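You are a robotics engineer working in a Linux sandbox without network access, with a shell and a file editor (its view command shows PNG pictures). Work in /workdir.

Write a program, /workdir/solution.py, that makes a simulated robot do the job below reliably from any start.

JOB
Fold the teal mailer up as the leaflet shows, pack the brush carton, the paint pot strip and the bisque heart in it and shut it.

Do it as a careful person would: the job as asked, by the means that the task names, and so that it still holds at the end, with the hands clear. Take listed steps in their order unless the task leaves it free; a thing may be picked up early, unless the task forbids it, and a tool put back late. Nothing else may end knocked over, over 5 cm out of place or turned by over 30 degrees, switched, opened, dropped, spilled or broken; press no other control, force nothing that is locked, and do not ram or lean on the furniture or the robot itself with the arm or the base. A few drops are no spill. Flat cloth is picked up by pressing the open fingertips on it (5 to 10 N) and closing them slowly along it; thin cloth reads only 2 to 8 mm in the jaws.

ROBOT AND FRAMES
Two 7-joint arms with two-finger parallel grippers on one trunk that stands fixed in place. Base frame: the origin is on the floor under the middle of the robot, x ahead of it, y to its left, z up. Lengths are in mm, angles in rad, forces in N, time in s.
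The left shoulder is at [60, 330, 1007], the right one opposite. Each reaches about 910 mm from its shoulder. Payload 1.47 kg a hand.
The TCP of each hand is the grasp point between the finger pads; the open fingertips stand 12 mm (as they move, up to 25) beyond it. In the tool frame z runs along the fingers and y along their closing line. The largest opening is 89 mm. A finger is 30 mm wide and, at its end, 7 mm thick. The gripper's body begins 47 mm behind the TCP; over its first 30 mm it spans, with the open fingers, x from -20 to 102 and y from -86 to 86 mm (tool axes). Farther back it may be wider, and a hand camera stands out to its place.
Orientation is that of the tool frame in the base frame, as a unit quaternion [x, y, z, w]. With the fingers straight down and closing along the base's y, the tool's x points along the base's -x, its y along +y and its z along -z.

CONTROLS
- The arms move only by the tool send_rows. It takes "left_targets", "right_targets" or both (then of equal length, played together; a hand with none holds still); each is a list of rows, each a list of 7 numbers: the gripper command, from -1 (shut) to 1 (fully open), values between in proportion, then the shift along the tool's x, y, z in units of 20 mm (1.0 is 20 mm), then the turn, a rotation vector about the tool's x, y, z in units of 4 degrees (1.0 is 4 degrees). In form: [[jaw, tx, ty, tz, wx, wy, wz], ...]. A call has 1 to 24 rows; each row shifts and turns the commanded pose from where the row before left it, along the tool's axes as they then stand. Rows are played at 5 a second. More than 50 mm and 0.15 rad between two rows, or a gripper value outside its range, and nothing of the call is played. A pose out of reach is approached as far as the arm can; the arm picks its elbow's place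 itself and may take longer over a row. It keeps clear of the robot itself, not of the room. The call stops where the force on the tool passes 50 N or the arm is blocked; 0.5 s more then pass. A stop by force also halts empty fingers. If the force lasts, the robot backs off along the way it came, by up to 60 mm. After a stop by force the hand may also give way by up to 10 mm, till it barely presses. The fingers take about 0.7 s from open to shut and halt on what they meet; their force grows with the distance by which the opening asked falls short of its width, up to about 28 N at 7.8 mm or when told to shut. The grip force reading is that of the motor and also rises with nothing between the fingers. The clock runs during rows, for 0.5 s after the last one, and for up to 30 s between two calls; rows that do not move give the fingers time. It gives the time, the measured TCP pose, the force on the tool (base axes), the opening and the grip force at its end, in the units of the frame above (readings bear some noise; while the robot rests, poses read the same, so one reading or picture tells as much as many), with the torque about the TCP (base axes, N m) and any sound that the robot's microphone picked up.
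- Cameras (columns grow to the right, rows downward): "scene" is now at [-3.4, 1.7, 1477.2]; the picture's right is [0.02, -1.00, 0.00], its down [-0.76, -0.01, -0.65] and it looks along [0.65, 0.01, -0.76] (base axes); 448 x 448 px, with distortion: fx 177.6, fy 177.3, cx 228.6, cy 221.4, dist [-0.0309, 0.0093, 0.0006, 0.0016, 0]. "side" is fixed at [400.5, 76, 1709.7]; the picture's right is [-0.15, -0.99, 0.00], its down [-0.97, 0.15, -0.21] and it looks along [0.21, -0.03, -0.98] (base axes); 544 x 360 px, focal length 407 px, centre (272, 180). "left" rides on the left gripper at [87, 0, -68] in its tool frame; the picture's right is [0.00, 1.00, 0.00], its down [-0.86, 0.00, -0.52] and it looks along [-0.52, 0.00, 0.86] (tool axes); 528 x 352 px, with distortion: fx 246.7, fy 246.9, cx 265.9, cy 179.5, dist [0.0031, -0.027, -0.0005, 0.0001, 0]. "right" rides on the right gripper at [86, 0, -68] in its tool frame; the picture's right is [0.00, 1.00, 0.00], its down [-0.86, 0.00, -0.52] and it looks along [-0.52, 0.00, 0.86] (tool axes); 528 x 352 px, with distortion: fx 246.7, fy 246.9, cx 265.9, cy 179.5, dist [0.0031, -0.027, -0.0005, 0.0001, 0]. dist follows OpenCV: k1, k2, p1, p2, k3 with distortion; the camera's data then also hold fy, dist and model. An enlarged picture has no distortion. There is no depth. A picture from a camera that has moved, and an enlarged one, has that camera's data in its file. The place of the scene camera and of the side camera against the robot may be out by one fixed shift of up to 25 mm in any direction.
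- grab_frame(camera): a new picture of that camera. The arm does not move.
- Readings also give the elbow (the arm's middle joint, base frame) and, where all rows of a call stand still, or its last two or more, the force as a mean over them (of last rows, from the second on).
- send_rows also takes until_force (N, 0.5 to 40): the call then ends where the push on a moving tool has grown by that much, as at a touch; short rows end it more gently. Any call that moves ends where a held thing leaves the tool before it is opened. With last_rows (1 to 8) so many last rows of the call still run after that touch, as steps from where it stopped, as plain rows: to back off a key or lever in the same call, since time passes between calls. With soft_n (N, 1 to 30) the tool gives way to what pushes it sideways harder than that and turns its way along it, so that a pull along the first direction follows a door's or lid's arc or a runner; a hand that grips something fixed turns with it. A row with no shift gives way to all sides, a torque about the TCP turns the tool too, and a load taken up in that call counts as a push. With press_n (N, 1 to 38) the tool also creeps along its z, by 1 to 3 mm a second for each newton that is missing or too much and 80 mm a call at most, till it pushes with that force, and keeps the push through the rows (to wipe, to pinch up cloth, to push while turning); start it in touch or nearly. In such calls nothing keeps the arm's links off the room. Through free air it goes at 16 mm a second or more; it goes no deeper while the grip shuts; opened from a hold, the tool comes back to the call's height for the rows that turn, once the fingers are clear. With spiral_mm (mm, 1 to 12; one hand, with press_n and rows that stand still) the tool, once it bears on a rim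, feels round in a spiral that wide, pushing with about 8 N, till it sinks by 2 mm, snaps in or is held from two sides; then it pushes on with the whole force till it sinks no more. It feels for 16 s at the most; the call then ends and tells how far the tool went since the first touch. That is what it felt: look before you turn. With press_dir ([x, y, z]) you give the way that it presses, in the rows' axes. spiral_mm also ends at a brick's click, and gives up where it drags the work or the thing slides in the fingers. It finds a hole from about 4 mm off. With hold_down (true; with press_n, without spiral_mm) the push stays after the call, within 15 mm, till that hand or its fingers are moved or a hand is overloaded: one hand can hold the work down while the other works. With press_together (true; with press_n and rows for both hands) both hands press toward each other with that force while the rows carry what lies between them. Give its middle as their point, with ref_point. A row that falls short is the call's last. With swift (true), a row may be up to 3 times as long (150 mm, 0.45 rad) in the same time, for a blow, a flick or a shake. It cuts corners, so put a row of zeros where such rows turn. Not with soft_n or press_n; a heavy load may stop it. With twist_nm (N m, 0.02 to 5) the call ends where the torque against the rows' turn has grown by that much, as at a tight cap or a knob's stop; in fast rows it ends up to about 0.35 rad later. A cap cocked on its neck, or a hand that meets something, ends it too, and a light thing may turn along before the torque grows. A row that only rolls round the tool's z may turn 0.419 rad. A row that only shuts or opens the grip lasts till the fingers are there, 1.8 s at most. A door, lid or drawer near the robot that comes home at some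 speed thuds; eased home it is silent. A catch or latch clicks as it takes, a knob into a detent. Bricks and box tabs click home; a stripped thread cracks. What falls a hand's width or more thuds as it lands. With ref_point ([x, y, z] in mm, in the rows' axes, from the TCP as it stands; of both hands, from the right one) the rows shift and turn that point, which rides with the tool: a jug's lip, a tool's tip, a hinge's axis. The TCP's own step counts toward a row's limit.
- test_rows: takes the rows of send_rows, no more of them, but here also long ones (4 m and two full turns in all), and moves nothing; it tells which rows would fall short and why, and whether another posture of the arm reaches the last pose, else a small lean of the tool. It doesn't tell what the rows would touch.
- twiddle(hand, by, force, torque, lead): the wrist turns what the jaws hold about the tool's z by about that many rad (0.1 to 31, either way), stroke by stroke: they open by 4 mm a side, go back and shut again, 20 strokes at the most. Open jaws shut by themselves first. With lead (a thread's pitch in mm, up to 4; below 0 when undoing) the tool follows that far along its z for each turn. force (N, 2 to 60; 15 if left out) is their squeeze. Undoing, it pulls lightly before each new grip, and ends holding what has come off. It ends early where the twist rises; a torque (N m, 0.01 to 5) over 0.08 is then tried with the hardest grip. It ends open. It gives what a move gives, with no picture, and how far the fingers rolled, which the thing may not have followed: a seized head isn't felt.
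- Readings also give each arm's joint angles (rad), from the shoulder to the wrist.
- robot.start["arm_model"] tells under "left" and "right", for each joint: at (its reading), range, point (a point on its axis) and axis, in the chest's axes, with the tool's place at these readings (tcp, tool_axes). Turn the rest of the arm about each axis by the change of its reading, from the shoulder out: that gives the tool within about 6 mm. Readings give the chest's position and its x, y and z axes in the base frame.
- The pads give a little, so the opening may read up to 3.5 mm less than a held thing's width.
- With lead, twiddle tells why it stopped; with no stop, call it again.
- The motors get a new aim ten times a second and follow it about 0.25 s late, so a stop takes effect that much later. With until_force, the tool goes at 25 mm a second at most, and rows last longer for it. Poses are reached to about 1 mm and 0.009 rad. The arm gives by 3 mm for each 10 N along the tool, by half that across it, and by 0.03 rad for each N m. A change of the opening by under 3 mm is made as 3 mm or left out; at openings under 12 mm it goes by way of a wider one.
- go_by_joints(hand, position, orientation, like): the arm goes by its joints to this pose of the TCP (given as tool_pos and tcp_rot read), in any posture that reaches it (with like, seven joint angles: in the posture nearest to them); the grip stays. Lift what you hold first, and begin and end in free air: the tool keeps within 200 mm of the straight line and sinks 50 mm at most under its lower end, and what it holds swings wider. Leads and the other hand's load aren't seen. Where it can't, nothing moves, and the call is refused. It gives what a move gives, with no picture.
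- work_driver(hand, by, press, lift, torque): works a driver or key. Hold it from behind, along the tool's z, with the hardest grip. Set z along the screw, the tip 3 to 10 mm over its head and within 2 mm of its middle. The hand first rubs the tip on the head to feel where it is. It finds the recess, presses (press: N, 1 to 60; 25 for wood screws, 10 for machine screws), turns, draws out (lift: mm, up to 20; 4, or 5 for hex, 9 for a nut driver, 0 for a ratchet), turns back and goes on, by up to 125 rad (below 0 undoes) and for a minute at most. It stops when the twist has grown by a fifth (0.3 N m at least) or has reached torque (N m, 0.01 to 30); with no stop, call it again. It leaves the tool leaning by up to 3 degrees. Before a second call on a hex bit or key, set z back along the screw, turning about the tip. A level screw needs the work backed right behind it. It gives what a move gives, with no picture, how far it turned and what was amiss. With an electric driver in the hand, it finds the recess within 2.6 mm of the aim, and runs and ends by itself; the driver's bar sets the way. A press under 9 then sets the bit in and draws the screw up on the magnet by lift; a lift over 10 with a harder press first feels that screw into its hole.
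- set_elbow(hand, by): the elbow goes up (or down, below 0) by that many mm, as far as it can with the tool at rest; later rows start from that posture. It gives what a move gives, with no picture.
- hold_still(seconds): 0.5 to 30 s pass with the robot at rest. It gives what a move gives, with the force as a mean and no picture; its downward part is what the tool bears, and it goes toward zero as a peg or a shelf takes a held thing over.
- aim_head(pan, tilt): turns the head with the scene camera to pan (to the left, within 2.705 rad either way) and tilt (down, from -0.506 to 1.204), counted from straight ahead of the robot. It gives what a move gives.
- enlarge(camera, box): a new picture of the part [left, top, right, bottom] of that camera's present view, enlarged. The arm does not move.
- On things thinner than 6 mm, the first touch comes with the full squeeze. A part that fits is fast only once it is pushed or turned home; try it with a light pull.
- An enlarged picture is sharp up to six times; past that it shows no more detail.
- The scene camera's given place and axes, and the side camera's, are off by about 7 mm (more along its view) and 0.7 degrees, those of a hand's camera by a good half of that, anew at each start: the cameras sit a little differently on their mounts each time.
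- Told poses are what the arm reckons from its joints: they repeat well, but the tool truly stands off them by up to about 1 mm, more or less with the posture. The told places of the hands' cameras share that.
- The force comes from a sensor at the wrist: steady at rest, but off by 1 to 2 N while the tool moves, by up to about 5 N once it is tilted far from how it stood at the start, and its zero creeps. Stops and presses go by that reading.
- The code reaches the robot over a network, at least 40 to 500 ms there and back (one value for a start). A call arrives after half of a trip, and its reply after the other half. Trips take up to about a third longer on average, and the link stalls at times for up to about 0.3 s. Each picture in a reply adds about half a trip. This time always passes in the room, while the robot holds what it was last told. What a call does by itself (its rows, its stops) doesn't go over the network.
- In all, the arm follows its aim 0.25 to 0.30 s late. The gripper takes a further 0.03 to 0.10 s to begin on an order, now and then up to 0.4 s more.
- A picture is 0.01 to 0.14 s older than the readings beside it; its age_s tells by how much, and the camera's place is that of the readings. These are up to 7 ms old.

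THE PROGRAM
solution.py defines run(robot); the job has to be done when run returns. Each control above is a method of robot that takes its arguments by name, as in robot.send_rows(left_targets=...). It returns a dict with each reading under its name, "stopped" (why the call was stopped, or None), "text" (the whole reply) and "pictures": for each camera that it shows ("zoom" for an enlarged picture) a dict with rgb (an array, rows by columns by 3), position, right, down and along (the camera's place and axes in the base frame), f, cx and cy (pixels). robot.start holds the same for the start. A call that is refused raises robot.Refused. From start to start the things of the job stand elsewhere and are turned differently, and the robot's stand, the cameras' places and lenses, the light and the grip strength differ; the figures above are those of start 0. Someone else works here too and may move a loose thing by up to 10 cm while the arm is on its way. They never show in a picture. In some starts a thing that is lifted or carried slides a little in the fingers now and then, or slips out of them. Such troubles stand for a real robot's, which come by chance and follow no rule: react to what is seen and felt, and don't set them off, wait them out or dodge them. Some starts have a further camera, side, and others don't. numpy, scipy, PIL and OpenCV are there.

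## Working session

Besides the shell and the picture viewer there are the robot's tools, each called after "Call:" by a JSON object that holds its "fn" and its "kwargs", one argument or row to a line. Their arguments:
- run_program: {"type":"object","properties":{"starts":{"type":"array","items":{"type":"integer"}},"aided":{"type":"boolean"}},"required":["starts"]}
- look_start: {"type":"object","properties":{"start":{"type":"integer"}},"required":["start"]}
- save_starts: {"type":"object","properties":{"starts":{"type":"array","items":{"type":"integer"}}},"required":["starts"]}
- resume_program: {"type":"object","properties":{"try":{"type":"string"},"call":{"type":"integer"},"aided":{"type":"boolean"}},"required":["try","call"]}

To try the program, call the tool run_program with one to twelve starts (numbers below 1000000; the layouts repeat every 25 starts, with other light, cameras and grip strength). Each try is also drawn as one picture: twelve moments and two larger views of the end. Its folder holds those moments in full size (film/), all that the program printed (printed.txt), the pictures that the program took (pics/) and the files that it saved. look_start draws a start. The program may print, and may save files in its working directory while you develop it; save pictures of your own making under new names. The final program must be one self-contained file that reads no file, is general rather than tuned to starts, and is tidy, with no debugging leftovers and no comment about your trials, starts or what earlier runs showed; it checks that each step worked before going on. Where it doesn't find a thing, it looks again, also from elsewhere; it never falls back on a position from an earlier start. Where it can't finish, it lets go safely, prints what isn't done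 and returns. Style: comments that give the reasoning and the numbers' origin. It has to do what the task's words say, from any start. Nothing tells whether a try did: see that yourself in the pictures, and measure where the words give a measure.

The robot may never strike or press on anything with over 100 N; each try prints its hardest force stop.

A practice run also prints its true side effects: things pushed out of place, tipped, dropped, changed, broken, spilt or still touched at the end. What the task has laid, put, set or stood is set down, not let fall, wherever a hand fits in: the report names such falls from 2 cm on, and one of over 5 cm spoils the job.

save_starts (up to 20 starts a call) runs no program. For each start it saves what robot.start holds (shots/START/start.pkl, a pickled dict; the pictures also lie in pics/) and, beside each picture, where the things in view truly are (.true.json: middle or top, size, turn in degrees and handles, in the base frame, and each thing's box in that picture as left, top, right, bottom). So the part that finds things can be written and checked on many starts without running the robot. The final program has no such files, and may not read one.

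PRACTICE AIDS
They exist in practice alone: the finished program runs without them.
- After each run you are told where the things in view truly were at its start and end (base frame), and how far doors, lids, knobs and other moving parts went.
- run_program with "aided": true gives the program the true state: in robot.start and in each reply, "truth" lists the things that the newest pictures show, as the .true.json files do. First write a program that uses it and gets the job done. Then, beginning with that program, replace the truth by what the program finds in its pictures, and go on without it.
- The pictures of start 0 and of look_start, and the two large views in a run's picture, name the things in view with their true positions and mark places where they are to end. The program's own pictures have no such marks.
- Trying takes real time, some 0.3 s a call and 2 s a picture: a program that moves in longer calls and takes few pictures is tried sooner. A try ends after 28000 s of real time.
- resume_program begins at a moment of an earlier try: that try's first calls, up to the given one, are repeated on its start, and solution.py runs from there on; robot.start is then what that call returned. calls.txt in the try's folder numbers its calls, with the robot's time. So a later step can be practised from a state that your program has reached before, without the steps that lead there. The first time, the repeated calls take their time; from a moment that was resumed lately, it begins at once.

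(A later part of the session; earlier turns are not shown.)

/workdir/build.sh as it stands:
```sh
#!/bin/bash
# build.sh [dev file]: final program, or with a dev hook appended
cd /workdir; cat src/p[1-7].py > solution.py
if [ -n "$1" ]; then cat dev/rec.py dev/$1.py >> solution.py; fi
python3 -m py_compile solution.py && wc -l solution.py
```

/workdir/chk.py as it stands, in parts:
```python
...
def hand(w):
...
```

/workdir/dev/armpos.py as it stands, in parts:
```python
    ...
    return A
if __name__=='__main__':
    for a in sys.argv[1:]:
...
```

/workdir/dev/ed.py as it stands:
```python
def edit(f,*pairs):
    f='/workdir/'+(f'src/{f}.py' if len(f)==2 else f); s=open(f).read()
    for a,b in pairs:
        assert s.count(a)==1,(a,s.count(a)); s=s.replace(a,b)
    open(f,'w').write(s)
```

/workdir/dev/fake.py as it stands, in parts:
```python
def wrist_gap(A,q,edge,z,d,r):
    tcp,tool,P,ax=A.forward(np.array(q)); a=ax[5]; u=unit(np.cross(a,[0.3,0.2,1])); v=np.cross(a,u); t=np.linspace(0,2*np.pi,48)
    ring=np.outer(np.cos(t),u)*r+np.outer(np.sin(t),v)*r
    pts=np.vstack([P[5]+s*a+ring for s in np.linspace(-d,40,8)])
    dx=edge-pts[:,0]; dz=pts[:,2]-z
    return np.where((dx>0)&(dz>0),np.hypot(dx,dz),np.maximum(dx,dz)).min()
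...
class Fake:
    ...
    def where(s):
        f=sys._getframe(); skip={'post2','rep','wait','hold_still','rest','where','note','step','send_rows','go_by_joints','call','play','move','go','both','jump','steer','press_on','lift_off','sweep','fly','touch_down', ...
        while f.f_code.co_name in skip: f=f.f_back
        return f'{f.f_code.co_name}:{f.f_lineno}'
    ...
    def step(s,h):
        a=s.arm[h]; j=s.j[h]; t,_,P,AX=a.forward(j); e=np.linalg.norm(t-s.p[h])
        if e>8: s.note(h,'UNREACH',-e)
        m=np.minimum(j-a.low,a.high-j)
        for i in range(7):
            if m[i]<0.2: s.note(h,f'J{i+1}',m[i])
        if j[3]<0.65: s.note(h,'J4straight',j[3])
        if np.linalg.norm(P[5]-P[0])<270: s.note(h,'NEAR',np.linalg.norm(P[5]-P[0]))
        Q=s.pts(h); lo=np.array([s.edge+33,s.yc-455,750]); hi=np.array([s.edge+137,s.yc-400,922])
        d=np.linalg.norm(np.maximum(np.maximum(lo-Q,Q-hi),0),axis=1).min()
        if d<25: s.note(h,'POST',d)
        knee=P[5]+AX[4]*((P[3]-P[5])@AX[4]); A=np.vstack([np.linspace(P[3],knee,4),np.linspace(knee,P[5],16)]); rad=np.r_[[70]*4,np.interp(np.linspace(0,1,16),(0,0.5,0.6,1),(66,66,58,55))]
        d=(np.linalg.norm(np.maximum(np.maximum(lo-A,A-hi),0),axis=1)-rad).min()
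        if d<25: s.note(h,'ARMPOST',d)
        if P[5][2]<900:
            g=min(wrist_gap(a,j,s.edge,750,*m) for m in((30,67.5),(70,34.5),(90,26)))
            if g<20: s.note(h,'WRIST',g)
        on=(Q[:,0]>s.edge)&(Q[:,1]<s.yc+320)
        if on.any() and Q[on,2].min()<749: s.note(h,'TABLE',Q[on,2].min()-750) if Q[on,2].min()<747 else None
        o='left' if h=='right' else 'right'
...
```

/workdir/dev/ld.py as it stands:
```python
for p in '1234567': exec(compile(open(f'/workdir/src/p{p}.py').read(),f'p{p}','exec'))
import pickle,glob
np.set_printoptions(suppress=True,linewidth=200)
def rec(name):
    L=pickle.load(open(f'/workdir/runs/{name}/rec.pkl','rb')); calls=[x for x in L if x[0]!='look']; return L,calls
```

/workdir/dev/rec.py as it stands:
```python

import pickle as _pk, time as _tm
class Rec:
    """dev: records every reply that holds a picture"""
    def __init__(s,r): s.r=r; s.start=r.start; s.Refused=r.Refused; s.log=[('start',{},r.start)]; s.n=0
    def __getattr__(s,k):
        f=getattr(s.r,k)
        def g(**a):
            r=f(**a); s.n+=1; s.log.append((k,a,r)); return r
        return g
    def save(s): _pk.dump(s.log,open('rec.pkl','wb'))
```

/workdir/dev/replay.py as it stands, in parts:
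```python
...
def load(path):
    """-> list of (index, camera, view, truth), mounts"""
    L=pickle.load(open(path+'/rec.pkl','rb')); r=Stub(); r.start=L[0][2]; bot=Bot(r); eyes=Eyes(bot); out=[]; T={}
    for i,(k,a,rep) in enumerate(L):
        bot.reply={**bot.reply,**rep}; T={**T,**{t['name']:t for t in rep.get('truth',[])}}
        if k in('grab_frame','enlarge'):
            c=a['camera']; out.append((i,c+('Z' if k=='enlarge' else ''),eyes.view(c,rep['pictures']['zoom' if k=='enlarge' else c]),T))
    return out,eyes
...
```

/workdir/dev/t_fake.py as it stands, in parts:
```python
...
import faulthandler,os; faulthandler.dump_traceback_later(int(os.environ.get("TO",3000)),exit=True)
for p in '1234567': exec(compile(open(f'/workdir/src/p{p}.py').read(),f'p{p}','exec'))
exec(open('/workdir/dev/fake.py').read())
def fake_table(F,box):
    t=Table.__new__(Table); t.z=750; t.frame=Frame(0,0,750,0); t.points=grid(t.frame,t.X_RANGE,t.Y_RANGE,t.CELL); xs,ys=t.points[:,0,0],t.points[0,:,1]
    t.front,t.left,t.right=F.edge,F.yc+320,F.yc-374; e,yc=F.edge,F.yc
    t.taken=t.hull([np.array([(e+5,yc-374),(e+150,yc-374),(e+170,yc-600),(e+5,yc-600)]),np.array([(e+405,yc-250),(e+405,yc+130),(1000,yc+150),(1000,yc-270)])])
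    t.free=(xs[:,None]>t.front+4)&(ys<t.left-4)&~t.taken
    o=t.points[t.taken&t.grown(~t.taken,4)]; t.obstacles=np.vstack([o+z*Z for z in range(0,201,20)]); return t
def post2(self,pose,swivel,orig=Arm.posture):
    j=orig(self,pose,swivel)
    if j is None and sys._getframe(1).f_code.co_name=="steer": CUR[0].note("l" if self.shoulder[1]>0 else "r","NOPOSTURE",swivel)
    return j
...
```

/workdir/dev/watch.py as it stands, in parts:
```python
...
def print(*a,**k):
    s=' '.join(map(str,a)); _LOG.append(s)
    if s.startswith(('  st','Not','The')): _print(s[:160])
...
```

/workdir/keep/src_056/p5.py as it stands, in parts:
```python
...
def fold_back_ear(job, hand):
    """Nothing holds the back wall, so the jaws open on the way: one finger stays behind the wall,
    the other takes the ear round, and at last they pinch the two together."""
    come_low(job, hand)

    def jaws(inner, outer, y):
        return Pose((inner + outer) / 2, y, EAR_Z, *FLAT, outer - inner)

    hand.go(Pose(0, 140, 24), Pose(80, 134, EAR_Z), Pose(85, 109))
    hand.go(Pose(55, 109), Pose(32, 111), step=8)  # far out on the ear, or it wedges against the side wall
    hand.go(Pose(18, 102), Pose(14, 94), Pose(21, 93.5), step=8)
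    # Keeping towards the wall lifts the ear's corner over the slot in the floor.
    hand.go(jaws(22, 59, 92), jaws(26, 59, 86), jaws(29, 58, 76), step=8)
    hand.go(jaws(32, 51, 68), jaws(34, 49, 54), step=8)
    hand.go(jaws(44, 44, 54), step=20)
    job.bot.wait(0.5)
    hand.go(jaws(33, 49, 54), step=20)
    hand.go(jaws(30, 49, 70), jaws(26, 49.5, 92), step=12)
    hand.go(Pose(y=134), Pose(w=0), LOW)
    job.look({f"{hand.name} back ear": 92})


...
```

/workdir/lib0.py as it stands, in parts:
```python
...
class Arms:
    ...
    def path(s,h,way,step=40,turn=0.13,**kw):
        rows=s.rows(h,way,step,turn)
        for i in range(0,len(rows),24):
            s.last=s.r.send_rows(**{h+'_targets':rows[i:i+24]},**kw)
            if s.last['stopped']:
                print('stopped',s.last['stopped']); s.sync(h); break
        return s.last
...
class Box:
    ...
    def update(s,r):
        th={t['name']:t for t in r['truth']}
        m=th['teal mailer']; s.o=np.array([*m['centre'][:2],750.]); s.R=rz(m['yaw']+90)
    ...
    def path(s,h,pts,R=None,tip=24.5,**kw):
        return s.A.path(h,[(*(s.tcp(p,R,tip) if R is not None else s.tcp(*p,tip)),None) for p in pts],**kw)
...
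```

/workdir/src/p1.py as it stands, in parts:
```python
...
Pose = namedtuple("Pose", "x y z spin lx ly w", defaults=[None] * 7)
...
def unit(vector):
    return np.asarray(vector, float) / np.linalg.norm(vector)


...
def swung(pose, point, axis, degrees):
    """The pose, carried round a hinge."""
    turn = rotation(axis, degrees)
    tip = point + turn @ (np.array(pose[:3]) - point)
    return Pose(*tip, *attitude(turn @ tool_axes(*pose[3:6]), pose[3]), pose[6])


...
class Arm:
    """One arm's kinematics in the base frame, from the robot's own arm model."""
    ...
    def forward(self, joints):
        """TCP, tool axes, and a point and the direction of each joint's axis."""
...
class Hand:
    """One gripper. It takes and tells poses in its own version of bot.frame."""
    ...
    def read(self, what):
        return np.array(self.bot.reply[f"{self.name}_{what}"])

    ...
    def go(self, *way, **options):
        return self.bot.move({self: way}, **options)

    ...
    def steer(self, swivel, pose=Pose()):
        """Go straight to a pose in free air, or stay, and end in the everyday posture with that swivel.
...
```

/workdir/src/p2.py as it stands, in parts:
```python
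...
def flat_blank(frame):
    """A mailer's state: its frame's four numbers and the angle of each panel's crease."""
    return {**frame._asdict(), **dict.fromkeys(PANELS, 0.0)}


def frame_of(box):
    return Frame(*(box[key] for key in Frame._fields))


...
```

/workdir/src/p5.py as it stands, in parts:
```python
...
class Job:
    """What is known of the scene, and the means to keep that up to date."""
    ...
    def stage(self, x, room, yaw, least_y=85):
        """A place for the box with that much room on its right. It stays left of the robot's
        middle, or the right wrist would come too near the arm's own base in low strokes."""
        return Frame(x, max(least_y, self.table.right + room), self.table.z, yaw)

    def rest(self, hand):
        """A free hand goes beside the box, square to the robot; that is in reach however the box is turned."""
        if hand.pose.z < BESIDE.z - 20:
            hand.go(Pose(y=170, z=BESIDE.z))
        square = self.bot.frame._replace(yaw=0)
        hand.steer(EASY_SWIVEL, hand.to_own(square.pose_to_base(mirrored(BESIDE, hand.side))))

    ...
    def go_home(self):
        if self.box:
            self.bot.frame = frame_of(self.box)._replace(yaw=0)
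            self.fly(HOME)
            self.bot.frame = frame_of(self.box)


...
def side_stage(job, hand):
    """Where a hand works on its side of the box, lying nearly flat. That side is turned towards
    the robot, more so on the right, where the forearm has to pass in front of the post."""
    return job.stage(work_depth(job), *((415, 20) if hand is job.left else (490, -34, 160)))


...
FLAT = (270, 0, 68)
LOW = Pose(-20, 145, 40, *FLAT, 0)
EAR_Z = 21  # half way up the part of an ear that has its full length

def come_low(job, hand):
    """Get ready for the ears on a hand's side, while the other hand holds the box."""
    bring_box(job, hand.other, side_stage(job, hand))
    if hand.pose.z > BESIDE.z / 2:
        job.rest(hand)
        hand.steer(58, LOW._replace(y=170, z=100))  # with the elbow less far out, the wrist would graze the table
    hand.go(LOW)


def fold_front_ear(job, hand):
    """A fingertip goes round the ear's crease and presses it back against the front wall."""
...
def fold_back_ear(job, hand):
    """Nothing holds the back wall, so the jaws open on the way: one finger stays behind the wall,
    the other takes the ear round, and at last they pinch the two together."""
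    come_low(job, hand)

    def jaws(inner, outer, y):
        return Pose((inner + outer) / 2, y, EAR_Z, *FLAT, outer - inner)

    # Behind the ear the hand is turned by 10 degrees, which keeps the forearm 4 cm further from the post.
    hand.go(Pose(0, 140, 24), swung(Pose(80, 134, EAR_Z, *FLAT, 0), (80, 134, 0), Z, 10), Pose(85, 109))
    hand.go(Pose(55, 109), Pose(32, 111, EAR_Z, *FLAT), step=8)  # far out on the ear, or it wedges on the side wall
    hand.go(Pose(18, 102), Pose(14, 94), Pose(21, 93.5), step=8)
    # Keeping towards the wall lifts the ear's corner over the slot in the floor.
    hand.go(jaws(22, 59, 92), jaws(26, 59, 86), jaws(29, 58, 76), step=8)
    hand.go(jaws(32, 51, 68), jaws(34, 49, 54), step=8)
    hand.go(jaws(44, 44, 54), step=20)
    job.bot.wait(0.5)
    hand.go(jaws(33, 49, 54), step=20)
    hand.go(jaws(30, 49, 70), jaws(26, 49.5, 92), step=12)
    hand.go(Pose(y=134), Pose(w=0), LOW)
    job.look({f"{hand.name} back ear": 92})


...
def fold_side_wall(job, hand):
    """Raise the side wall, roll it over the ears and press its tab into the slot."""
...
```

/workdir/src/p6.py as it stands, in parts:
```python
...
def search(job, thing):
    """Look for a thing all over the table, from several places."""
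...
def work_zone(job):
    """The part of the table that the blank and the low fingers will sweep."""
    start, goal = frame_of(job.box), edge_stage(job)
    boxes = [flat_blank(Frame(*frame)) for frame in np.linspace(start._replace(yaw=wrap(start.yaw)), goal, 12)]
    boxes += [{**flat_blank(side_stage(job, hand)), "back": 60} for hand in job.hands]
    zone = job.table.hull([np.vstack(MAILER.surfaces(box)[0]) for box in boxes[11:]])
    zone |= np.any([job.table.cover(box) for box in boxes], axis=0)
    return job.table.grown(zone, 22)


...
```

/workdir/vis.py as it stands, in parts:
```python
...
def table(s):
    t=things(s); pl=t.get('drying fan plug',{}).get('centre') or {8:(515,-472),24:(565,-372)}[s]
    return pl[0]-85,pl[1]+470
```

```bash
cd /workdir && cat > dev/t_right.py <<'E'
"""dev: right stage alone on the kinematic stand-in; margins for variants"""
import sys,os
src={p:open(f'/workdir/src/p{p}.py').read() for p in '1234567'}
for p in '1234567': exec(compile(src[p],f'p{p}','exec'))
exec(open('/workdir/dev/fake.py').read())
_t=open('/workdir/dev/t_fake.py').read(); exec(_t[_t.index('def fake_table'):_t.index('def post2')])
class F2(Fake):
    def step(s,h):
        a=s.arm[h]; j=s.j[h]; t,_,P,AX=a.forward(j); fn=s.where().split(':')[0]
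        def note(k,v): 
            if v<s.best.get(k,(1e9,))[0]: s.best[k]=(v,s.where())
        m=np.minimum(j-a.low,a.high-j); note(h[0]+'J',m.min()*100)
        note(h[0]+'reach',-np.linalg.norm(t-s.p[h])); note(h[0]+'J4',j[3]*100); note(h[0]+'near',np.linalg.norm(P[5]-P[0]))
        if P[5][2]<950: note(h[0]+'wrist',min(wrist_gap(a,j,s.edge,750,*m) for m in((30,67.5),(70,34.5),(90,26))))
        if h=='right':
            lo=np.array([s.edge+33,s.yc-470,750]); hi=np.array([s.edge+137,s.yc-400,922])
            knee=P[5]+AX[4]*((P[3]-P[5])@AX[4]); A=np.linspace(knee,P[5],24); rad=np.interp(np.linspace(0,342,24),(0,110,200,342),(105,105,70,60))
            note('post',(np.linalg.norm(np.maximum(np.maximum(lo-A,A-hi),0),axis=1)-rad).min())
def trial(n,sw,depth,room=490,yaw=-34,least=160,full=False):
    F=F2(n); F.best={}; job=Job(F); job.table=fake_table(F,None)
    Job.look=lambda job,expected=():(job.box.update(expected),setattr(job.bot,'frame',frame_of(job.box)))
    G=globals(); ss=G.setdefault('ss0',side_stage)
    G['side_stage']=lambda job,hand: ss(job,hand) if hand is job.left else job.stage(max(job.table.front+110,depth),room,yaw,least)
    st=Hand.steer if not hasattr(Hand,'st0') else Hand.st0; Hand.st0=st
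    Hand.steer=lambda self,swivel,pose=Pose(): st(self,sw if self.side<0 and sys._getframe(1).f_code.co_name=='come_low' else swivel,pose)
    F.grip=lambda h,w:max(w,3)
    job.box={**flat_blank(side_stage(job,job.left)),'back':82,'front':81}; job.bot.frame=frame_of(job.box); job.go_home()
    for h in job.hands: job.rest(h)
    F.best={}
    fold_front_ear(job,job.right); fold_back_ear(job,job.right); b=dict(F.best); F.best={}
    out=' '.join(f"{k}={b[k][0]:.0f}"+(f"@{b[k][1].split('_')[-2][0] if '_' in b[k][1] else ''}{b[k][1].split(':')[1]}" if k in('rwrist','post') else '') for k in('rwrist','post','rJ','rnear','rJ4','rreach','lJ','lnear'))
    if full:
        fold_side_wall(job,job.right); b=F.best
        out+=' || '+' '.join(f"{k}={b[k][0]:.0f}" for k in('rwrist','post','rJ','rnear','rJ4','rreach','lJ','lnear') if k in b)
    return f'E{F.edge} yc{F.yc:4d} sw{sw} x{depth} room{room} yaw{yaw}: '+out
if __name__=='__main__':
    from multiprocessing import Pool
    cases=eval(sys.argv[1])
    def one(c):
        try: return trial(*c)
        except Failed as e: return f'{c} FAILED {e}'
    with Pool(os.cpu_count()) as p: print('\n'.join(p.map(one,cases)))
E
export OMP_NUM_THREADS=1 OPENBLAS_NUM_THREADS=1; nproc; time python3 dev/t_right.py "[(n,sw,d) for n in (18,11,4,3,0) for d in (570,540) for sw in (30,40,48,58) if not (n==0 and d==540)]"
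```

```text
1multiprocessing.pool.RemoteTraceback: 
"""
Traceback (most recent call last):
  File "/workdir/dev/t_right.py", line 40, in one
    try: return trial(*c)
                ~~~~~^^^^
  File "/workdir/dev/t_right.py", line 35, in trial
    return f'E{F.edge} yc{F.yc:4d} sw{sw} x{depth} room{room} yaw{yaw}: '+out
                         ^^^^^^^^^
ValueError: Unknown format code 'd' for object of type 'float'
"""

The above exception was the direct cause of the following exception:

Traceback (most recent call last):
  File "/workdir/dev/t_right.py", line 42, in <module>
    with Pool(os.cpu_count()) as p: print('\n'.join(p.map(one,cases)))
                                                    ~~~~~^^^^^^^^^^^
ValueError: Unknown format code 'd' for object of type 'float'

real	0m1.987s
user	0m2.608s
sys	0m0.171s
```

```bash
cd /workdir && sed -i 's/{F.yc:4d}/{F.yc:4.0f}/' dev/t_right.py; export OMP_NUM_THREADS=1 OPENBLAS_NUM_THREADS=1; time python3 dev/t_right.py "[(n,sw,d) for n in (18,11,4,3,0) for d in (570,540) for sw in (30,40,48,58) if not (n==0 and d==540)]"
```

```text
E430.0 yc -52 sw30 x570 room490 yaw-34: rwrist=-4@b403 post=96@b407 rJ=45 rnear=287 rJ4=207 rreach=-0 lJ=69 lnear=335
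E430.0 yc -52 sw40 x570 room490 yaw-34: rwrist=-0@b403 post=69@b407 rJ=47 rnear=283 rJ4=209 rreach=-0 lJ=69 lnear=335
E430.0 yc -52 sw48 x570 room490 yaw-34: rwrist=8@b403 post=46@b407 rJ=49 rnear=280 rJ4=210 rreach=-0 lJ=69 lnear=335
E430.0 yc -52 sw58 x570 room490 yaw-34: rwrist=22@b403 post=19@b407 rJ=49 rnear=278 rJ4=210 rreach=-0 lJ=69 lnear=335
E430.0 yc -52 sw30 x540 room490 yaw-34: rwrist=10@b403 post=110@b407 rJ=36 rnear=265 rJ4=215 rreach=-0 lJ=69 lnear=335
E430.0 yc -52 sw40 x540 room490 yaw-34: rwrist=21@b403 post=81@b407 rJ=38 rnear=262 rJ4=215 rreach=-0 lJ=69 lnear=335
E430.0 yc -52 sw48 x540 room490 yaw-34: rwrist=32@b403 post=58@b407 rJ=40 rnear=260 rJ4=215 rreach=-0 lJ=69 lnear=335
E430.0 yc -52 sw58 x540 room490 yaw-34: rwrist=46@b403 post=27@b407 rJ=41 rnear=258 rJ4=215 rreach=-0 lJ=69 lnear=335
E430.0 yc  48 sw30 x570 room490 yaw-34: rwrist=-4@b403 post=32@b407 rJ=45 rnear=289 rJ4=206 rreach=-0 lJ=69 lnear=335
E430.0 yc  48 sw40 x570 room490 yaw-34: rwrist=-0@b403 post=13@b407 rJ=48 rnear=285 rJ4=208 rreach=-0 lJ=69 lnear=335
E430.0 yc  48 sw48 x570 room490 yaw-34: rwrist=8@b403 post=2@b407 rJ=49 rnear=283 rJ4=209 rreach=-0 lJ=69 lnear=335
E430.0 yc  48 sw58 x570 room490 yaw-34: rwrist=22@b403 post=-13@b401 rJ=50 rnear=281 rJ4=210 rreach=-0 lJ=69 lnear=335
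E430.0 yc  48 sw30 x540 room490 yaw-34: rwrist=10@b403 post=45@b407 rJ=36 rnear=267 rJ4=214 rreach=-0 lJ=69 lnear=335
E430.0 yc  48 sw40 x540 room490 yaw-34: rwrist=21@b403 post=26@b407 rJ=38 rnear=264 rJ4=214 rreach=-0 lJ=69 lnear=335
E430.0 yc  48 sw48 x540 room490 yaw-34: rwrist=31@b403 post=13@b407 rJ=40 rnear=262 rJ4=214 rreach=-0 lJ=69 lnear=335
E430.0 yc  48 sw58 x540 room490 yaw-34: rwrist=46@b403 post=-3@b397 rJ=41 rnear=261 rJ4=214 rreach=-0 lJ=69 lnear=335
E430.0 yc  98 sw30 x570 room490 yaw-34: rwrist=-4@b403 post=33@b407 rJ=49 rnear=318 rJ4=194 rreach=-0 lJ=70 lnear=337
E430.0 yc  98 sw40 x570 room490 yaw-34: rwrist=-1@b403 post=13@b407 rJ=50 rnear=316 rJ4=196 rreach=-0 lJ=70 lnear=337
E430.0 yc  98 sw48 x570 room490 yaw-34: rwrist=8@b403 post=-1@b407 rJ=51 rnear=316 rJ4=197 rreach=-0 lJ=70 lnear=337
E430.0 yc  98 sw58 x570 room490 yaw-34: rwrist=22@b403 post=-15@b407 rJ=51 rnear=316 rJ4=197 rreach=-0 lJ=70 lnear=337
E430.0 yc  98 sw30 x540 room490 yaw-34: rwrist=9@b403 post=48@b407 rJ=41 rnear=299 rJ4=203 rreach=-0 lJ=70 lnear=337
E430.0 yc  98 sw40 x540 room490 yaw-34: rwrist=21@b403 post=27@b407 rJ=41 rnear=298 rJ4=204 rreach=-0 lJ=70 lnear=337
E430.0 yc  98 sw48 x540 room490 yaw-34: rwrist=31@b403 post=12@b407 rJ=42 rnear=298 rJ4=205 rreach=-0 lJ=70 lnear=337
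E430.0 yc  98 sw58 x540 room490 yaw-34: rwrist=46@b403 post=-5@b397 rJ=42 rnear=298 rJ4=205 rreach=-0 lJ=70 lnear=337
E430.0 yc 148 sw30 x570 room490 yaw-34: rwrist=-4@b403 post=34@b407 rJ=54 rnear=353 rJ4=180 rreach=-0 lJ=69 lnear=335
E430.0 yc 148 sw40 x570 room490 yaw-34: rwrist=0@b403 post=14@b407 rJ=54 rnear=352 rJ4=181 rreach=-0 lJ=69 lnear=335
E430.0 yc 148 sw48 x570 room490 yaw-34: rwrist=9@b403 post=-1@b407 rJ=54 rnear=352 rJ4=181 rreach=-0 lJ=69 lnear=335
E430.0 yc 148 sw58 x570 room490 yaw-34: rwrist=22@b403 post=-17@b407 rJ=54 rnear=354 rJ4=181 rreach=-0 lJ=69 lnear=335
E430.0 yc 148 sw30 x540 room490 yaw-34: rwrist=9@b403 post=50@b407 rJ=47 rnear=336 rJ4=188 rreach=-0 lJ=69 lnear=335
E430.0 yc 148 sw40 x540 room490 yaw-34: rwrist=21@b403 post=29@b407 rJ=46 rnear=336 rJ4=188 rreach=-0 lJ=69 lnear=335
E430.0 yc 148 sw48 x540 room490 yaw-34: rwrist=32@b403 post=13@b407 rJ=46 rnear=337 rJ4=188 rreach=-0 lJ=69 lnear=335
E430.0 yc 148 sw58 x540 room490 yaw-34: rwrist=46@b403 post=-6@b407 rJ=45 rnear=338 rJ4=188 rreach=-0 lJ=69 lnear=335
E480.0 yc  98 sw30 x570 room490 yaw-34: rwrist=8@b403 post=56@b401 rJ=54 rnear=332 rJ4=187 rreach=-0 lJ=77 lnear=356
E480.0 yc  98 sw40 x570 room490 yaw-34: rwrist=20@b403 post=39@b401 rJ=55 rnear=330 rJ4=189 rreach=-0 lJ=77 lnear=356
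E480.0 yc  98 sw48 x570 room490 yaw-34: rwrist=32@b403 post=27@b401 rJ=56 rnear=329 rJ4=190 rreach=-0 lJ=77 lnear=356
E480.0 yc  98 sw58 x570 room490 yaw-34: rwrist=49@b403 post=13@b401 rJ=57 rnear=328 rJ4=191 rreach=-0 lJ=77 lnear=356
real	0m5.776s
user	0m9.644s
sys	0m0.162s
```

```bash
cd /workdir && export OMP_NUM_THREADS=1 OPENBLAS_NUM_THREADS=1; time python3 dev/t_right.py "[(n,sw,d,490,yaw,ly,True) for n in (11,3) for d,yaw,ly in ((570,-34,160),(540,-34,160),(540,-34,180),(570,-40,160),(555,-40,160),(570,-45,160),(555,-45,160)) for sw in (35,42,50) if n==11 or ly==160]" | sed 's/\.0//; s/room490 //; s/rreach=-0 //g'
```

```text
E430 yc  48 sw35 x570 yaw-34: rwrist=-3@b403 post=22@b407 rJ=46 rnear=287 rJ4=207 lJ=69 lnear=335 || rwrist=105 post=86 rJ=41 rnear=256 rJ4=141 lJ=98 lnear=486
E430 yc  48 sw42 x570 yaw-34: rwrist=1@b403 post=10@b407 rJ=48 rnear=284 rJ4=208 lJ=69 lnear=335 || rwrist=114 post=72 rJ=41 rnear=256 rJ4=141 lJ=98 lnear=486
E430 yc  48 sw50 x570 yaw-34: rwrist=11@b403 post=-1@b407 rJ=50 rnear=282 rJ4=209 lJ=69 lnear=335 || rwrist=119 post=56 rJ=41 rnear=256 rJ4=141 lJ=98 lnear=486
E430 yc  48 sw35 x540 yaw-34: rwrist=15@b403 post=35@b407 rJ=37 rnear=265 rJ4=214 lJ=69 lnear=335 || rwrist=133 post=98 rJ=33 rnear=233 rJ4=153 lJ=103 lnear=456
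E430 yc  48 sw42 x540 yaw-34: rwrist=24@b403 post=23@b407 rJ=39 rnear=264 rJ4=214 lJ=69 lnear=335 || rwrist=135 post=83 rJ=33 rnear=233 rJ4=153 lJ=103 lnear=456
E430 yc  48 sw50 x540 yaw-34: rwrist=34@b403 post=11@b407 rJ=40 rnear=262 rJ4=214 lJ=69 lnear=335 || rwrist=135 post=65 rJ=33 rnear=233 rJ4=153 lJ=103 lnear=456
E430 yc  48 sw35 x540 yaw-34: rwrist=15@b403 post=44@b407 rJ=38 rnear=275 rJ4=212 lJ=69 lnear=335 || rwrist=132 post=108 rJ=37 rnear=243 rJ4=147 lJ=103 lnear=456
E430 yc  48 sw42 x540 yaw-34: rwrist=23@b403 post=30@b407 rJ=39 rnear=274 rJ4=213 lJ=69 lnear=335 || rwrist=134 post=91 rJ=37 rnear=243 rJ4=147 lJ=103 lnear=456
E430 yc  48 sw50 x540 yaw-34: rwrist=34@b403 post=15@b407 rJ=40 rnear=273 rJ4=214 lJ=69 lnear=335 || rwrist=134 post=71 rJ=37 rnear=243 rJ4=147 lJ=103 lnear=456
E430 yc  48 sw35 x570 yaw-40: rwrist=16@b403 post=55@b407 rJ=34 rnear=285 rJ4=210 lJ=69 lnear=335 || rwrist=132 post=119 rJ=39 rnear=249 rJ4=140 lJ=95 lnear=503
E430 yc  48 sw42 x570 yaw-40: rwrist=23@b403 post=39@b407 rJ=34 rnear=285 rJ4=210 lJ=69 lnear=335 || rwrist=132 post=101 rJ=39 rnear=249 rJ4=140 lJ=95 lnear=503
E430 yc  48 sw50 x570 yaw-40: rwrist=33@b403 post=22@b407 rJ=35 rnear=285 rJ4=210 lJ=69 lnear=335 || rwrist=132 post=79 rJ=39 rnear=249 rJ4=140 lJ=95 lnear=503
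E430 yc  48 sw35 x555 yaw-40: rwrist=28@b403 post=63@b407 rJ=30 rnear=276 rJ4=214 lJ=69 lnear=335 || rwrist=141 post=125 rJ=35 rnear=239 rJ4=147 lJ=98 lnear=488
E430 yc  48 sw42 x555 yaw-40: rwrist=36@b403 post=47@b407 rJ=30 rnear=276 rJ4=214 lJ=69 lnear=335 || rwrist=141 post=108 rJ=35 rnear=239 rJ4=147 lJ=98 lnear=488
E430 yc  48 sw50 x555 yaw-40: rwrist=46@b403 post=28@b407 rJ=30 rnear=276 rJ4=214 lJ=69 lnear=335 || rwrist=141 post=85 rJ=35 rnear=239 rJ4=147 lJ=98 lnear=488
E430 yc  48 sw35 x570 yaw-45: rwrist=36@b403 post=87@b407 rJ=27 rnear=286 rJ4=207 lJ=69 lnear=335 || rwrist=145 post=125 rJ=35 rnear=253 rJ4=139 lJ=93 lnear=516
E430 yc  48 sw42 x570 yaw-45: rwrist=43@b403 post=69@b407 rJ=26 rnear=287 rJ4=207 lJ=69 lnear=335 || rwrist=145 post=125 rJ=34 rnear=253 rJ4=139 lJ=93 lnear=516
E430 yc  48 sw50 x570 yaw-45: rwrist=52@b403 post=47@b407 rJ=25 rnear=288 rJ4=206 lJ=69 lnear=335 || rwrist=145 post=105 rJ=33 rnear=253 rJ4=139 lJ=93 lnear=516
E430 yc  48 sw35 x555 yaw-45: rwrist=49@b403 post=89@b342 rJ=23 rnear=275 rJ4=210 lJ=69 lnear=335 || rwrist=155 post=126 rJ=31 rnear=244 rJ4=145 lJ=95 lnear=501
E430 yc  48 sw42 x555 yaw-45: rwrist=56@b403 post=77@b407 rJ=22 rnear=276 rJ4=210 lJ=69 lnear=335 || rwrist=155 post=126 rJ=30 rnear=244 rJ4=145 lJ=95 lnear=501
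E430 yc  48 sw50 x555 yaw-45: rwrist=65@b403 post=55@b407 rJ=21 rnear=277 rJ4=210 lJ=69 lnear=335 || rwrist=155 post=112 rJ=29 rnear=244 rJ4=145 lJ=95 lnear=501
E430 yc 148 sw35 x570 yaw-34: rwrist=-3@b403 post=24@b407 rJ=54 rnear=352 rJ4=181 lJ=69 lnear=335 || rwrist=104 post=88 rJ=63 rnear=319 rJ4=74 lJ=104 lnear=493
E430 yc 148 sw42 x570 yaw-34: rwrist=2@b403 post=10@b407 rJ=54 rnear=352 rJ4=181 lJ=69 lnear=335 || rwrist=111 post=73 rJ=63 rnear=319 rJ4=74 lJ=104 lnear=493
E430 yc 148 sw50 x570 yaw-34: rwrist=11@b403 post=-4@b407 rJ=54 rnear=353 rJ4=181 lJ=69 lnear=335 || rwrist=111 post=55 rJ=63 rnear=319 rJ4=74 lJ=104 lnear=493
E430 yc 148 sw35 x540 yaw-34: rwrist=15@b403 post=39@b407 rJ=47 rnear=336 rJ4=188 lJ=69 lnear=335 || rwrist=125 post=104 rJ=55 rnear=300 rJ4=99 lJ=109 lnear=464
E430 yc 148 sw42 x540 yaw-34: rwrist=23@b403 post=24@b407 rJ=46 rnear=336 rJ4=188 lJ=69 lnear=335 || rwrist=125 post=87 rJ=55 rnear=300 rJ4=99 lJ=109 lnear=464
E430 yc 148 sw50 x540 yaw-34: rwrist=34@b403 post=9@b407 rJ=46 rnear=337 rJ4=188 lJ=69 lnear=335 || rwrist=125 post=67 rJ=55 rnear=300 rJ4=99 lJ=109 lnear=464
E430 yc 148 sw35 x570 yaw-40: rwrist=16@b403 post=58@b407 rJ=46 rnear=355 rJ4=177 lJ=69 lnear=335 || rwrist=122 post=111 rJ=52 rnear=320 rJ4=72 lJ=100 lnear=509
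E430 yc 148 sw42 x570 yaw-40: rwrist=24@b403 post=42@b407 rJ=45 rnear=356 rJ4=176 lJ=69 lnear=335 || rwrist=122 post=104 rJ=51 rnear=320 rJ4=72 lJ=100 lnear=509
E430 yc 148 sw50 x570 yaw-40: rwrist=34@b403 post=23@b407 rJ=43 rnear=358 rJ4=176 lJ=69 lnear=335 || rwrist=122 post=81 rJ=49 rnear=320 rJ4=72 lJ=100 lnear=509
E430 yc 148 sw35 x555 yaw-40: rwrist=29@b403 post=66@b407 rJ=43 rnear=345 rJ4=180 lJ=69 lnear=335 || rwrist=130 post=112 rJ=48 rnear=312 rJ4=87 lJ=103 lnear=494
E430 yc 148 sw42 x555 yaw-40: rwrist=37@b403 post=50@b407 rJ=41 rnear=347 rJ4=180 lJ=69 lnear=335 || rwrist=130 post=111 rJ=47 rnear=312 rJ4=87 lJ=103 lnear=494
E430 yc 148 sw50 x555 yaw-40: rwrist=47@b403 post=30@b407 rJ=40 rnear=348 rJ4=179 lJ=69 lnear=335 || rwrist=130 post=88 rJ=45 rnear=312 rJ4=87 lJ=103 lnear=494
E430 yc 148 sw35 x570 yaw-45: rwrist=38@b403 post=79@b342 rJ=42 rnear=360 rJ4=171 lJ=69 lnear=335 || rwrist=130 post=111 rJ=45 rnear=327 rJ4=70 lJ=97 lnear=521
E430 yc 148 sw42 x570 yaw-45: rwrist=46@b403 post=70@b407 rJ=39 rnear=362 rJ4=170 lJ=69 lnear=335 || rwrist=130 post=111 rJ=42 rnear=327 rJ4=70 lJ=97 lnear=521
E430 yc 148 sw50 x570 yaw-45: rwrist=55@b403 post=48@b407 rJ=37 rnear=365 rJ4=169 lJ=69 lnear=335 || rwrist=130 post=104 rJ=40 rnear=327 rJ4=70 lJ=97 lnear=521
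E430 yc 148 sw35 x555 yaw-45: rwrist=51@b403 post=79@b342 rJ=39 rnear=352 rJ4=174 lJ=69 lnear=335 || rwrist=141 post=112 rJ=41 rnear=321 rJ4=84 lJ=100 lnear=507
E430 yc 148 sw42 x555 yaw-45: rwrist=59@b403 post=79@b407 rJ=36 rnear=354 rJ4=173 lJ=69 lnear=335 || rwrist=141 post=112 rJ=39 rnear=321 rJ4=84 lJ=100 lnear=507
E430 yc 148 sw50 x555 yaw-45: rwrist=67@b403 post=55@b407 rJ=33 rnear=356 rJ4=173 lJ=69 lnear=335 || rwrist=141 post=111 rJ=36 rnear=321 rJ4=84 lJ=100 lnear=507
real	0m9.728s
user	0m18.242s
sys	0m0.174s
```

```bash
cd /workdir && python3 - <<'E'
import pickle,numpy as np
exec(open('/workdir/dev/ld.py').read())
R=pickle.load(open('/workdir/dev/contacts.pkl','rb'))
near=sorted((np.linalg.norm(r['P'][5]-r['P'][0]),r['name'],r['i']) for r in R)[:8]
print([(round(a),b,c) for a,b,c in near])
# wrist models against free states
L,C=rec('056_start29'); A=Arm(C[0][2],'right')
for m in ((30,67.5),(50,48),(70,34.5),(90,26)):
    g=[]
    for r in R:
        if r['P'][5][2]<860:
            a=r['ax'][5]; u=unit(np.cross(a,[0.3,0.2,1])); v=np.cross(a,u); t=np.linspace(0,2*np.pi,48)
            ring=np.outer(np.cos(t),u)*m[1]+np.outer(np.sin(t),v)*m[1]
            pts=np.vstack([r['P'][5]+s*a+ring for s in np.linspace(-m[0],40,8)])
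            dx=r['edge']-pts[:,0]; dz=pts[:,2]-750
            g.append((np.where((dx>0)&(dz>0),np.hypot(dx,dz),np.maximum(dx,dz)).min(),r['blocked'],r['name'][:11],r['i']))
    print(m,'blocked',[round(x[0],1) for x in sorted(g) if x[1]][:4],'free',[(round(x[0],1),x[2],x[3]) for x in sorted(g) if not x[1]][:8])
E
```

```text
[(257, '058_start68', 255), (257, '058_start68', 254), (257, '052_start21', 233), (257, '052_start21', 234), (258, '056_start26', 261), (258, '056_start26', 262), (258, '052_start8', 262), (258, '052_start8', 263)]
(30, 67.5) blocked [np.float64(-0.4), np.float64(-0.1), np.float64(-0.0), np.float64(0.6)] free [(np.float64(-2.8), '056_start31', 240), (np.float64(-1.6), '056_start39', 277), (np.float64(-1.4), '056_start29', 264), (np.float64(-1.4), '056_start34', 232), (np.float64(-0.9), '052_start5', 398), (np.float64(-0.8), '052_start8', 241), (np.float64(-0.7), '052_start22', 263), (np.float64(-0.5), '056_start38', 229)]
(50, 48) blocked [np.float64(-0.9), np.float64(-0.4), np.float64(-0.3), np.float64(0.3)] free [(np.float64(-3.2), '056_start31', 240), (np.float64(-2.9), '056_start34', 232), (np.float64(-2.0), '056_start26', 240), (np.float64(-1.7), '052_start5', 398), (np.float64(-1.5), '056_start29', 264), (np.float64(-1.3), '056_start39', 277), (np.float64(-1.1), '052_start8', 241), (np.float64(-0.9), '056_start38', 229)]
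(70, 34.5) blocked [np.float64(-0.4), np.float64(0.2), np.float64(0.3), np.float64(0.9)] free [(np.float64(-1.7), '056_start34', 238), (np.float64(-1.5), '052_start5', 403), (np.float64(-1.5), '052_start5', 404), (np.float64(-1.5), '056_start34', 237), (np.float64(-1.3), '056_start29', 269), (np.float64(-1.2), '056_start36', 241), (np.float64(-1.0), '056_start39', 277), (np.float64(-1.0), '056_start40', 265)]
(90, 26) blocked [np.float64(-0.9), np.float64(-0.2), np.float64(0.2), np.float64(0.7)] free [(np.float64(-4.6), '052_start3', 274), (np.float64(-4.0), '056_start40', 267), (np.float64(-3.7), '056_start29', 269), (np.float64(-3.7), '056_start40', 265), (np.float64(-3.7), '056_start40', 266), (np.float64(-3.5), '056_start34', 236), (np.float64(-3.5), '056_start34', 238), (np.float64(-3.5), '056_start38', 234)]
```

```bash
cd /workdir && python3 - <<'E'
import sys
sys.path.insert(0,'/workdir/dev'); from ed import edit
edit('p5',('''    # Behind the ear the hand is turned by 10 degrees, which keeps the forearm 4 cm further from the post.
    hand.go(Pose(0, 140, 24), swung(Pose(80, 134, EAR_Z, *FLAT, 0), (80, 134, 0), Z, 10), Pose(85, 109))
    hand.go(Pose(55, 109), Pose(32, 111, EAR_Z, *FLAT), step=8)  # far out on the ear, or it wedges on the side wall
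''','''    hand.go(Pose(0, 140, 24), Pose(80, 134, EAR_Z), Pose(85, 109))
    hand.go(Pose(55, 109), Pose(32, 111), step=8)  # far out on the ear, or it wedges against the side wall
'''),
('''        hand.steer(58, LOW._replace(y=170, z=100))  # with the elbow less far out, the wrist would graze the table
''','''        # With the elbow further in, the wrist would graze the table; further out, the right forearm the post.
        hand.steer(60 if hand is job.left else 40, LOW._replace(y=170, z=100))
'''),
('(490, -34, 160)','(490, -43, 170)'))
s=open('dev/fake.py').read()
s=s.replace("lo=np.array([s.edge+33,s.yc-455,750])","lo=np.array([s.edge+33,s.yc-470,750])").replace("rad=np.r_[[70]*4,np.interp(np.linspace(0,1,16),(0,0.5,0.6,1),(66,66,58,55))]","rad=np.r_[[105]*4,np.interp(np.linspace(0,342,16),(0,110,200,342),(105,105,70,60))]").replace("<270: s.note(h,'NEAR'","<256: s.note(h,'NEAR'")
open('dev/fake.py','w').write(s)
E
export OMP_NUM_THREADS=1 OPENBLAS_NUM_THREADS=1; python3 dev/t_right.py "[(n,sw,570,room,yaw,ly,True) for n in (18,11,3,0) for room,yaw,ly in ((490,-43,170),(475,-43,170),(490,-41,170)) for sw in (40,45)]" | sed 's/\.0//; s/rreach=-0 //g'; ./build.sh;  TO=500 python3 dev/t_fake.py 18 11 4 3 0 19 1 2>&1 | cut -c1-900
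```

```text
E430 yc -52 sw40 x570 room490 yaw-43: rwrist=32@b403 post=110@b397 rJ=30 rnear=290 rJ4=206 lJ=69 lnear=335 || rwrist=139 post=195 rJ=39 rnear=255 rJ4=137 lJ=94 lnear=511
E430 yc -52 sw45 x570 room490 yaw-43: rwrist=38@b403 post=95@b397 rJ=29 rnear=290 rJ4=206 lJ=69 lnear=335 || rwrist=139 post=180 rJ=38 rnear=255 rJ4=137 lJ=94 lnear=511
E430 yc -52 sw40 x570 room475 yaw-43: rwrist=32@b403 post=110@b397 rJ=30 rnear=290 rJ4=206 lJ=69 lnear=335 || rwrist=139 post=195 rJ=39 rnear=255 rJ4=137 lJ=94 lnear=511
E430 yc -52 sw45 x570 room475 yaw-43: rwrist=38@b403 post=95@b397 rJ=29 rnear=290 rJ4=206 lJ=69 lnear=335 || rwrist=139 post=180 rJ=38 rnear=255 rJ4=137 lJ=94 lnear=511
E430 yc -52 sw40 x570 room490 yaw-41: rwrist=24@b403 post=96@b397 rJ=33 rnear=290 rJ4=208 lJ=69 lnear=335 || rwrist=134 post=185 rJ=40 rnear=254 rJ4=137 lJ=95 lnear=505
E430 yc -52 sw45 x570 room490 yaw-41: rwrist=30@b403 post=82@b397 rJ=33 rnear=291 rJ4=208 lJ=69 lnear=335 || rwrist=134 post=167 rJ=40 rnear=254 rJ4=137 lJ=95 lnear=505
E430 yc  48 sw40 x570 room490 yaw-43: rwrist=32@b403 post=41@b397 rJ=30 rnear=290 rJ4=206 lJ=69 lnear=335 || rwrist=139 post=128 rJ=39 rnear=255 rJ4=137 lJ=94 lnear=511
E430 yc  48 sw45 x570 room490 yaw-43: rwrist=38@b403 post=31@b397 rJ=29 rnear=290 rJ4=206 lJ=69 lnear=335 || rwrist=139 post=115 rJ=38 rnear=255 rJ4=137 lJ=94 lnear=511
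E430 yc  48 sw40 x570 room475 yaw-43: rwrist=32@b403 post=41@b397 rJ=30 rnear=290 rJ4=206 lJ=69 lnear=335 || rwrist=139 post=128 rJ=39 rnear=255 rJ4=137 lJ=94 lnear=511
E430 yc  48 sw45 x570 room475 yaw-43: rwrist=38@b403 post=31@b397 rJ=29 rnear=290 rJ4=206 lJ=69 lnear=335 || rwrist=139 post=115 rJ=38 rnear=255 rJ4=137 lJ=94 lnear=511
E430 yc  48 sw40 x570 room490 yaw-41: rwrist=24@b403 post=30@b397 rJ=33 rnear=290 rJ4=208 lJ=69 lnear=335 || rwrist=134 post=118 rJ=40 rnear=254 rJ4=137 lJ=95 lnear=505
E430 yc  48 sw45 x570 room490 yaw-41: rwrist=30@b403 post=21@b397 rJ=33 rnear=291 rJ4=208 lJ=69 lnear=335 || rwrist=134 post=104 rJ=40 rnear=254 rJ4=137 lJ=95 lnear=505
E430 yc 148 sw40 x570 room490 yaw-43: rwrist=34@b403 post=37@b397 rJ=42 rnear=359 rJ4=173 lJ=69 lnear=335 || rwrist=127 post=111 rJ=46 rnear=323 rJ4=71 lJ=98 lnear=516
E430 yc 148 sw45 x570 room490 yaw-43: rwrist=40@b403 post=27@b397 rJ=40 rnear=360 rJ4=172 lJ=69 lnear=335 || rwrist=127 post=111 rJ=45 rnear=323 rJ4=71 lJ=98 lnear=516
E430 yc 148 sw40 x570 room475 yaw-43: rwrist=34@b403 post=29@b397 rJ=40 rnear=347 rJ4=179 lJ=69 lnear=335 || rwrist=130 post=104 rJ=44 rnear=312 rJ4=88 lJ=98 lnear=514
E430 yc 148 sw45 x570 room475 yaw-43: rwrist=40@b403 post=19@b397 rJ=38 rnear=348 rJ4=179 lJ=69 lnear=335 || rwrist=130 post=104 rJ=43 rnear=312 rJ4=88 lJ=98 lnear=514
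E430 yc 148 sw40 x570 room490 yaw-41: rwrist=26@b403 post=26@b397 rJ=44 rnear=356 rJ4=175 lJ=69 lnear=335 || rwrist=124 post=111 rJ=49 rnear=321 rJ4=72 lJ=99 lnear=511
E430 yc 148 sw45 x570 room490 yaw-41: rwrist=32@b403 post=16@b397 rJ=43 rnear=357 rJ4=175 lJ=69 lnear=335 || rwrist=124 post=102 rJ=48 rnear=321 rJ4=72 lJ=99 lnear=511
E480 yc  98 sw40 x570 room490 yaw-43: rwrist=62@b403 post=58@b397 rJ=40 rnear=334 rJ4=187 lJ=77 lnear=356 || rwrist=153 post=120 rJ=47 rnear=298 rJ4=102 lJ=92 lnear=531
E480 yc  98 sw45 x570 room490 yaw-43: rwrist=69@b403 post=49@b397 rJ=39 rnear=335 rJ4=187 lJ=77 lnear=356 || rwrist=153 post=120 rJ=46 rnear=298 rJ4=102 lJ=92 lnear=531
E480 yc  98 sw40 x570 room475 yaw-43: rwrist=62@b403 post=51@b397 rJ=38 rnear=324 rJ4=192 lJ=77 lnear=356 || rwrist=155 post=112 rJ=46 rnear=288 rJ4=112 lJ=92 lnear=531
E480 yc  98 sw45 x570 room475 yaw-43: rwrist=68@b403 post=43@b397 rJ=37 rnear=324 rJ4=192 lJ=77 lnear=356 || rwrist=155 post=112 rJ=45 rnear=288 rJ4=112 lJ=92 lnear=531
E480 yc  98 sw40 x570 room490 yaw-41: rwrist=53@b403 post=48@b397 rJ=43 rnear=334 rJ4=189 lJ=77 lnear=356 || rwrist=148 post=120 rJ=51 rnear=297 rJ4=102 lJ=93 lnear=526
E480 yc  98 sw45 x570 room490 yaw-41: rwrist=60@b403 post=40@b397 rJ=42 rnear=334 rJ4=189 lJ=77 lnear=356 || rwrist=148 post=120 rJ=50 rnear=297 rJ4=102 lJ=93 lnear=526
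2043 solution.py
18 E430.0 yc-52.0 t=816 cpu=112 strip:l0/-12>(366,220) carton:r90/12>box strip:l0/-12>(294,268) strip:l90/12>box heart:r0/12>box 
      raise_side_wall:427 r:NEAR=255 | take_box:319 r:NOPOSTURE=-5 r:J7=0.06 | take_box:320 r:J7=0.09 | take_box:321 r:J7=0.12 | take_box:322 r:J7=0.16
11 E430.0 yc48.0 t=738 cpu=15 strip:l90/-12>(390,216) carton:r90/12>box strip:l270/12>box heart:r90/12>box 
      raise_side_wall:427 r:NEAR=255 | take_box:319 r:NOPOSTURE=-5 r:J7=0.06 | take_box:320 r:J7=0.09 | take_box:321 r:J7=0.12 | take_box:322 r:J7=0.16
4 E430.0 yc98.0 t=751 cpu=16 strip:l90/0>(78,-314) carton:r270/12>box strip:r90/12>box heart:r0/12>box 
      take_box:319 r:NOPOSTURE=-5 r:J7=0.09 | take_box:320 r:J7=0.13 | take_box:321 r:J7=0.15 | take_box:322 r:J7=0.19 | shut_lid:126 l:NOPOSTURE=0
3 E430.0 yc148.0 t=771 cpu=17 strip:l270/-12>(198,-292) carton:r270/12>box strip:l90/12>box heart:r315/24>(126,-124) heart:l0/12>box 
      lift_front_wall:277 l:J7=0.19 | take_box:319 r:NOPOSTURE=-5 r:J7=0.09 | take_box:320 r:J7=0.12 | take_box:321 r:J7=0.13 | take_box:322 r:J7=0.15 | fetch:218 r:ITEMpa=12 | pinch_wing:45 r:ARMPOST=22 | shut_lid:126 l:NOPOSTURE=0
0 E480.0 yc98.0 t=797 cpu=18 carton:r90/0>(76,-290) strip:l90/12>(340,166) carton:r90/12>box strip:l270/-24>(76,238) strip:l90/12>box heart:r0/12>box 
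      take_box:319 r:NOPOSTURE=-5 r:J7=0.13 | take_box:320 r:J7=0.17 | take_box:321 r:J7=0.19
19 E480.0 yc-2.0 t=772 cpu=19 strip:l270/24>(52,-310) carton:r90/12>box strip:r270/12>box heart:r0/24>(76,-94) heart:r0/12>box 
      take_box:319 r:NOPOSTURE=-5 r:J7=0.12 | take_box:320 r:J7=0.16 | take_box:321 r:J7=0.18
1 E430.0 yc-2.0 t=774 cpu=15 carton:r0/0>(246,-238) carton:r90/12>box strip:l180/12>(126,266) strip:l270/12>box heart:r0/12>box 
      raise_side_wall:427 r:NEAR=255 | take_box:319 r:NOPOSTURE=-5 r:J7=0.06 | take_box:320 r:J7=0.09 | take_box:321 r:J7=0.12 | take_box:322 r:J7=0.16
```

```bash
cd /workdir && for d in runs/05[268]_start*; do python3 - "$d" <<'E'
import sys,re
t=open(sys.argv[1]+'/log.txt').read()
m=re.search(r'([^\n]*)\nroll the right wall over\n',t)
if m:
    l=m[1]; print(sys.argv[1][5:], *re.findall(r' (B=\S+|[lr][fb]e=\S+)',l), '| retries', t.count('starting over'))
E
done
```

```text
052_start2 B=84/82 lfe=97/94 lbe=96/94 rfe=101/94 rbe=102/95 | retries 1
052_start21 B=84/85 lfe=97/94 lbe=96/94 rfe=103/95 rbe=98/95 | retries 0
052_start22 B=84/83 lfe=97/93 lbe=97/96 rfe=99/92 rbe=102/96 | retries 0
052_start3 B=83/83 lfe=97/93 lbe=96/96 rfe=100/93 rbe=100/95 | retries 0
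052_start5 B=84/85 lfe=93/87 lbe=99/96 rfe=101/96 rbe=97/96 | retries 1
052_start8 B=84/84 lfe=98/96 lbe=95/95 rfe=102/94 rbe=99/94 | retries 0
056_start26 B=84/84 lfe=99/95 lbe=96/94 rfe=103/93 rbe=98/93 | retries 0
056_start29 B=85/85 lfe=99/94 lbe=97/94 rfe=103/95 rbe=98/93 | retries 1
056_start31 B=84/82 lfe=97/95 lbe=97/95 rfe=101/93 rbe=102/95 | retries 0
056_start34 B=86/83 lfe=95/95 lbe=98/96 rfe=100/92 rbe=107/96 | retries 0
056_start36 B=84/84 lfe=99/95 lbe=97/96 rfe=104/94 rbe=102/96 | retries 0
056_start38 B=82/83 lfe=101/97 lbe=97/95 rfe=101/93 rbe=98/94 | retries 0
056_start39 B=84/84 lfe=98/93 lbe=96/94 rfe=101/94 rbe=100/94 | retries 1
056_start40 B=84/83 lfe=98/94 lbe=96/95 rfe=102/92 rbe=103/95 | retries 1
056_start41 B=86/85 lfe=97/95 lbe=98/97 rfe=104/95 rbe=104/97 | retries 0
056_start42 B=85/83 lfe=95/95 lbe=98/96 rfe=102/92 rbe=103/95 | retries 1
056_start44 B=83/83 lfe=95/95 lbe=97/94 rfe=105/95 rbe=102/97 | retries 0
056_start45 B=84/84 lfe=96/93 lbe=94/93 rfe=104/94 rbe=101/95 | retries 0
058_start50 B=84/84 lfe=99/94 lbe=97/95 rfe=101/94 rbe=101/95 | retries 0
058_start57 B=83/84 lfe=98/95 lbe=96/95 rfe=99/92 rbe=100/95 | retries 0
058_start60 B=81/82 lfe=99/94 lbe=97/95 rfe=100/92 rbe=100/95 | retries 0
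058_start64 B=80 lfe=98/95 lbe=98 rfe=103/94 rbe=81/79 | retries 3
058_start68 B=82/84 lfe=98/94 lbe=96/94 rfe=101/94 rbe=98/95 | retries 1
058_start69 B=83/82 lfe=96/92 lbe=95/94 rfe=101/94 rbe=100/95 | retries 0
```

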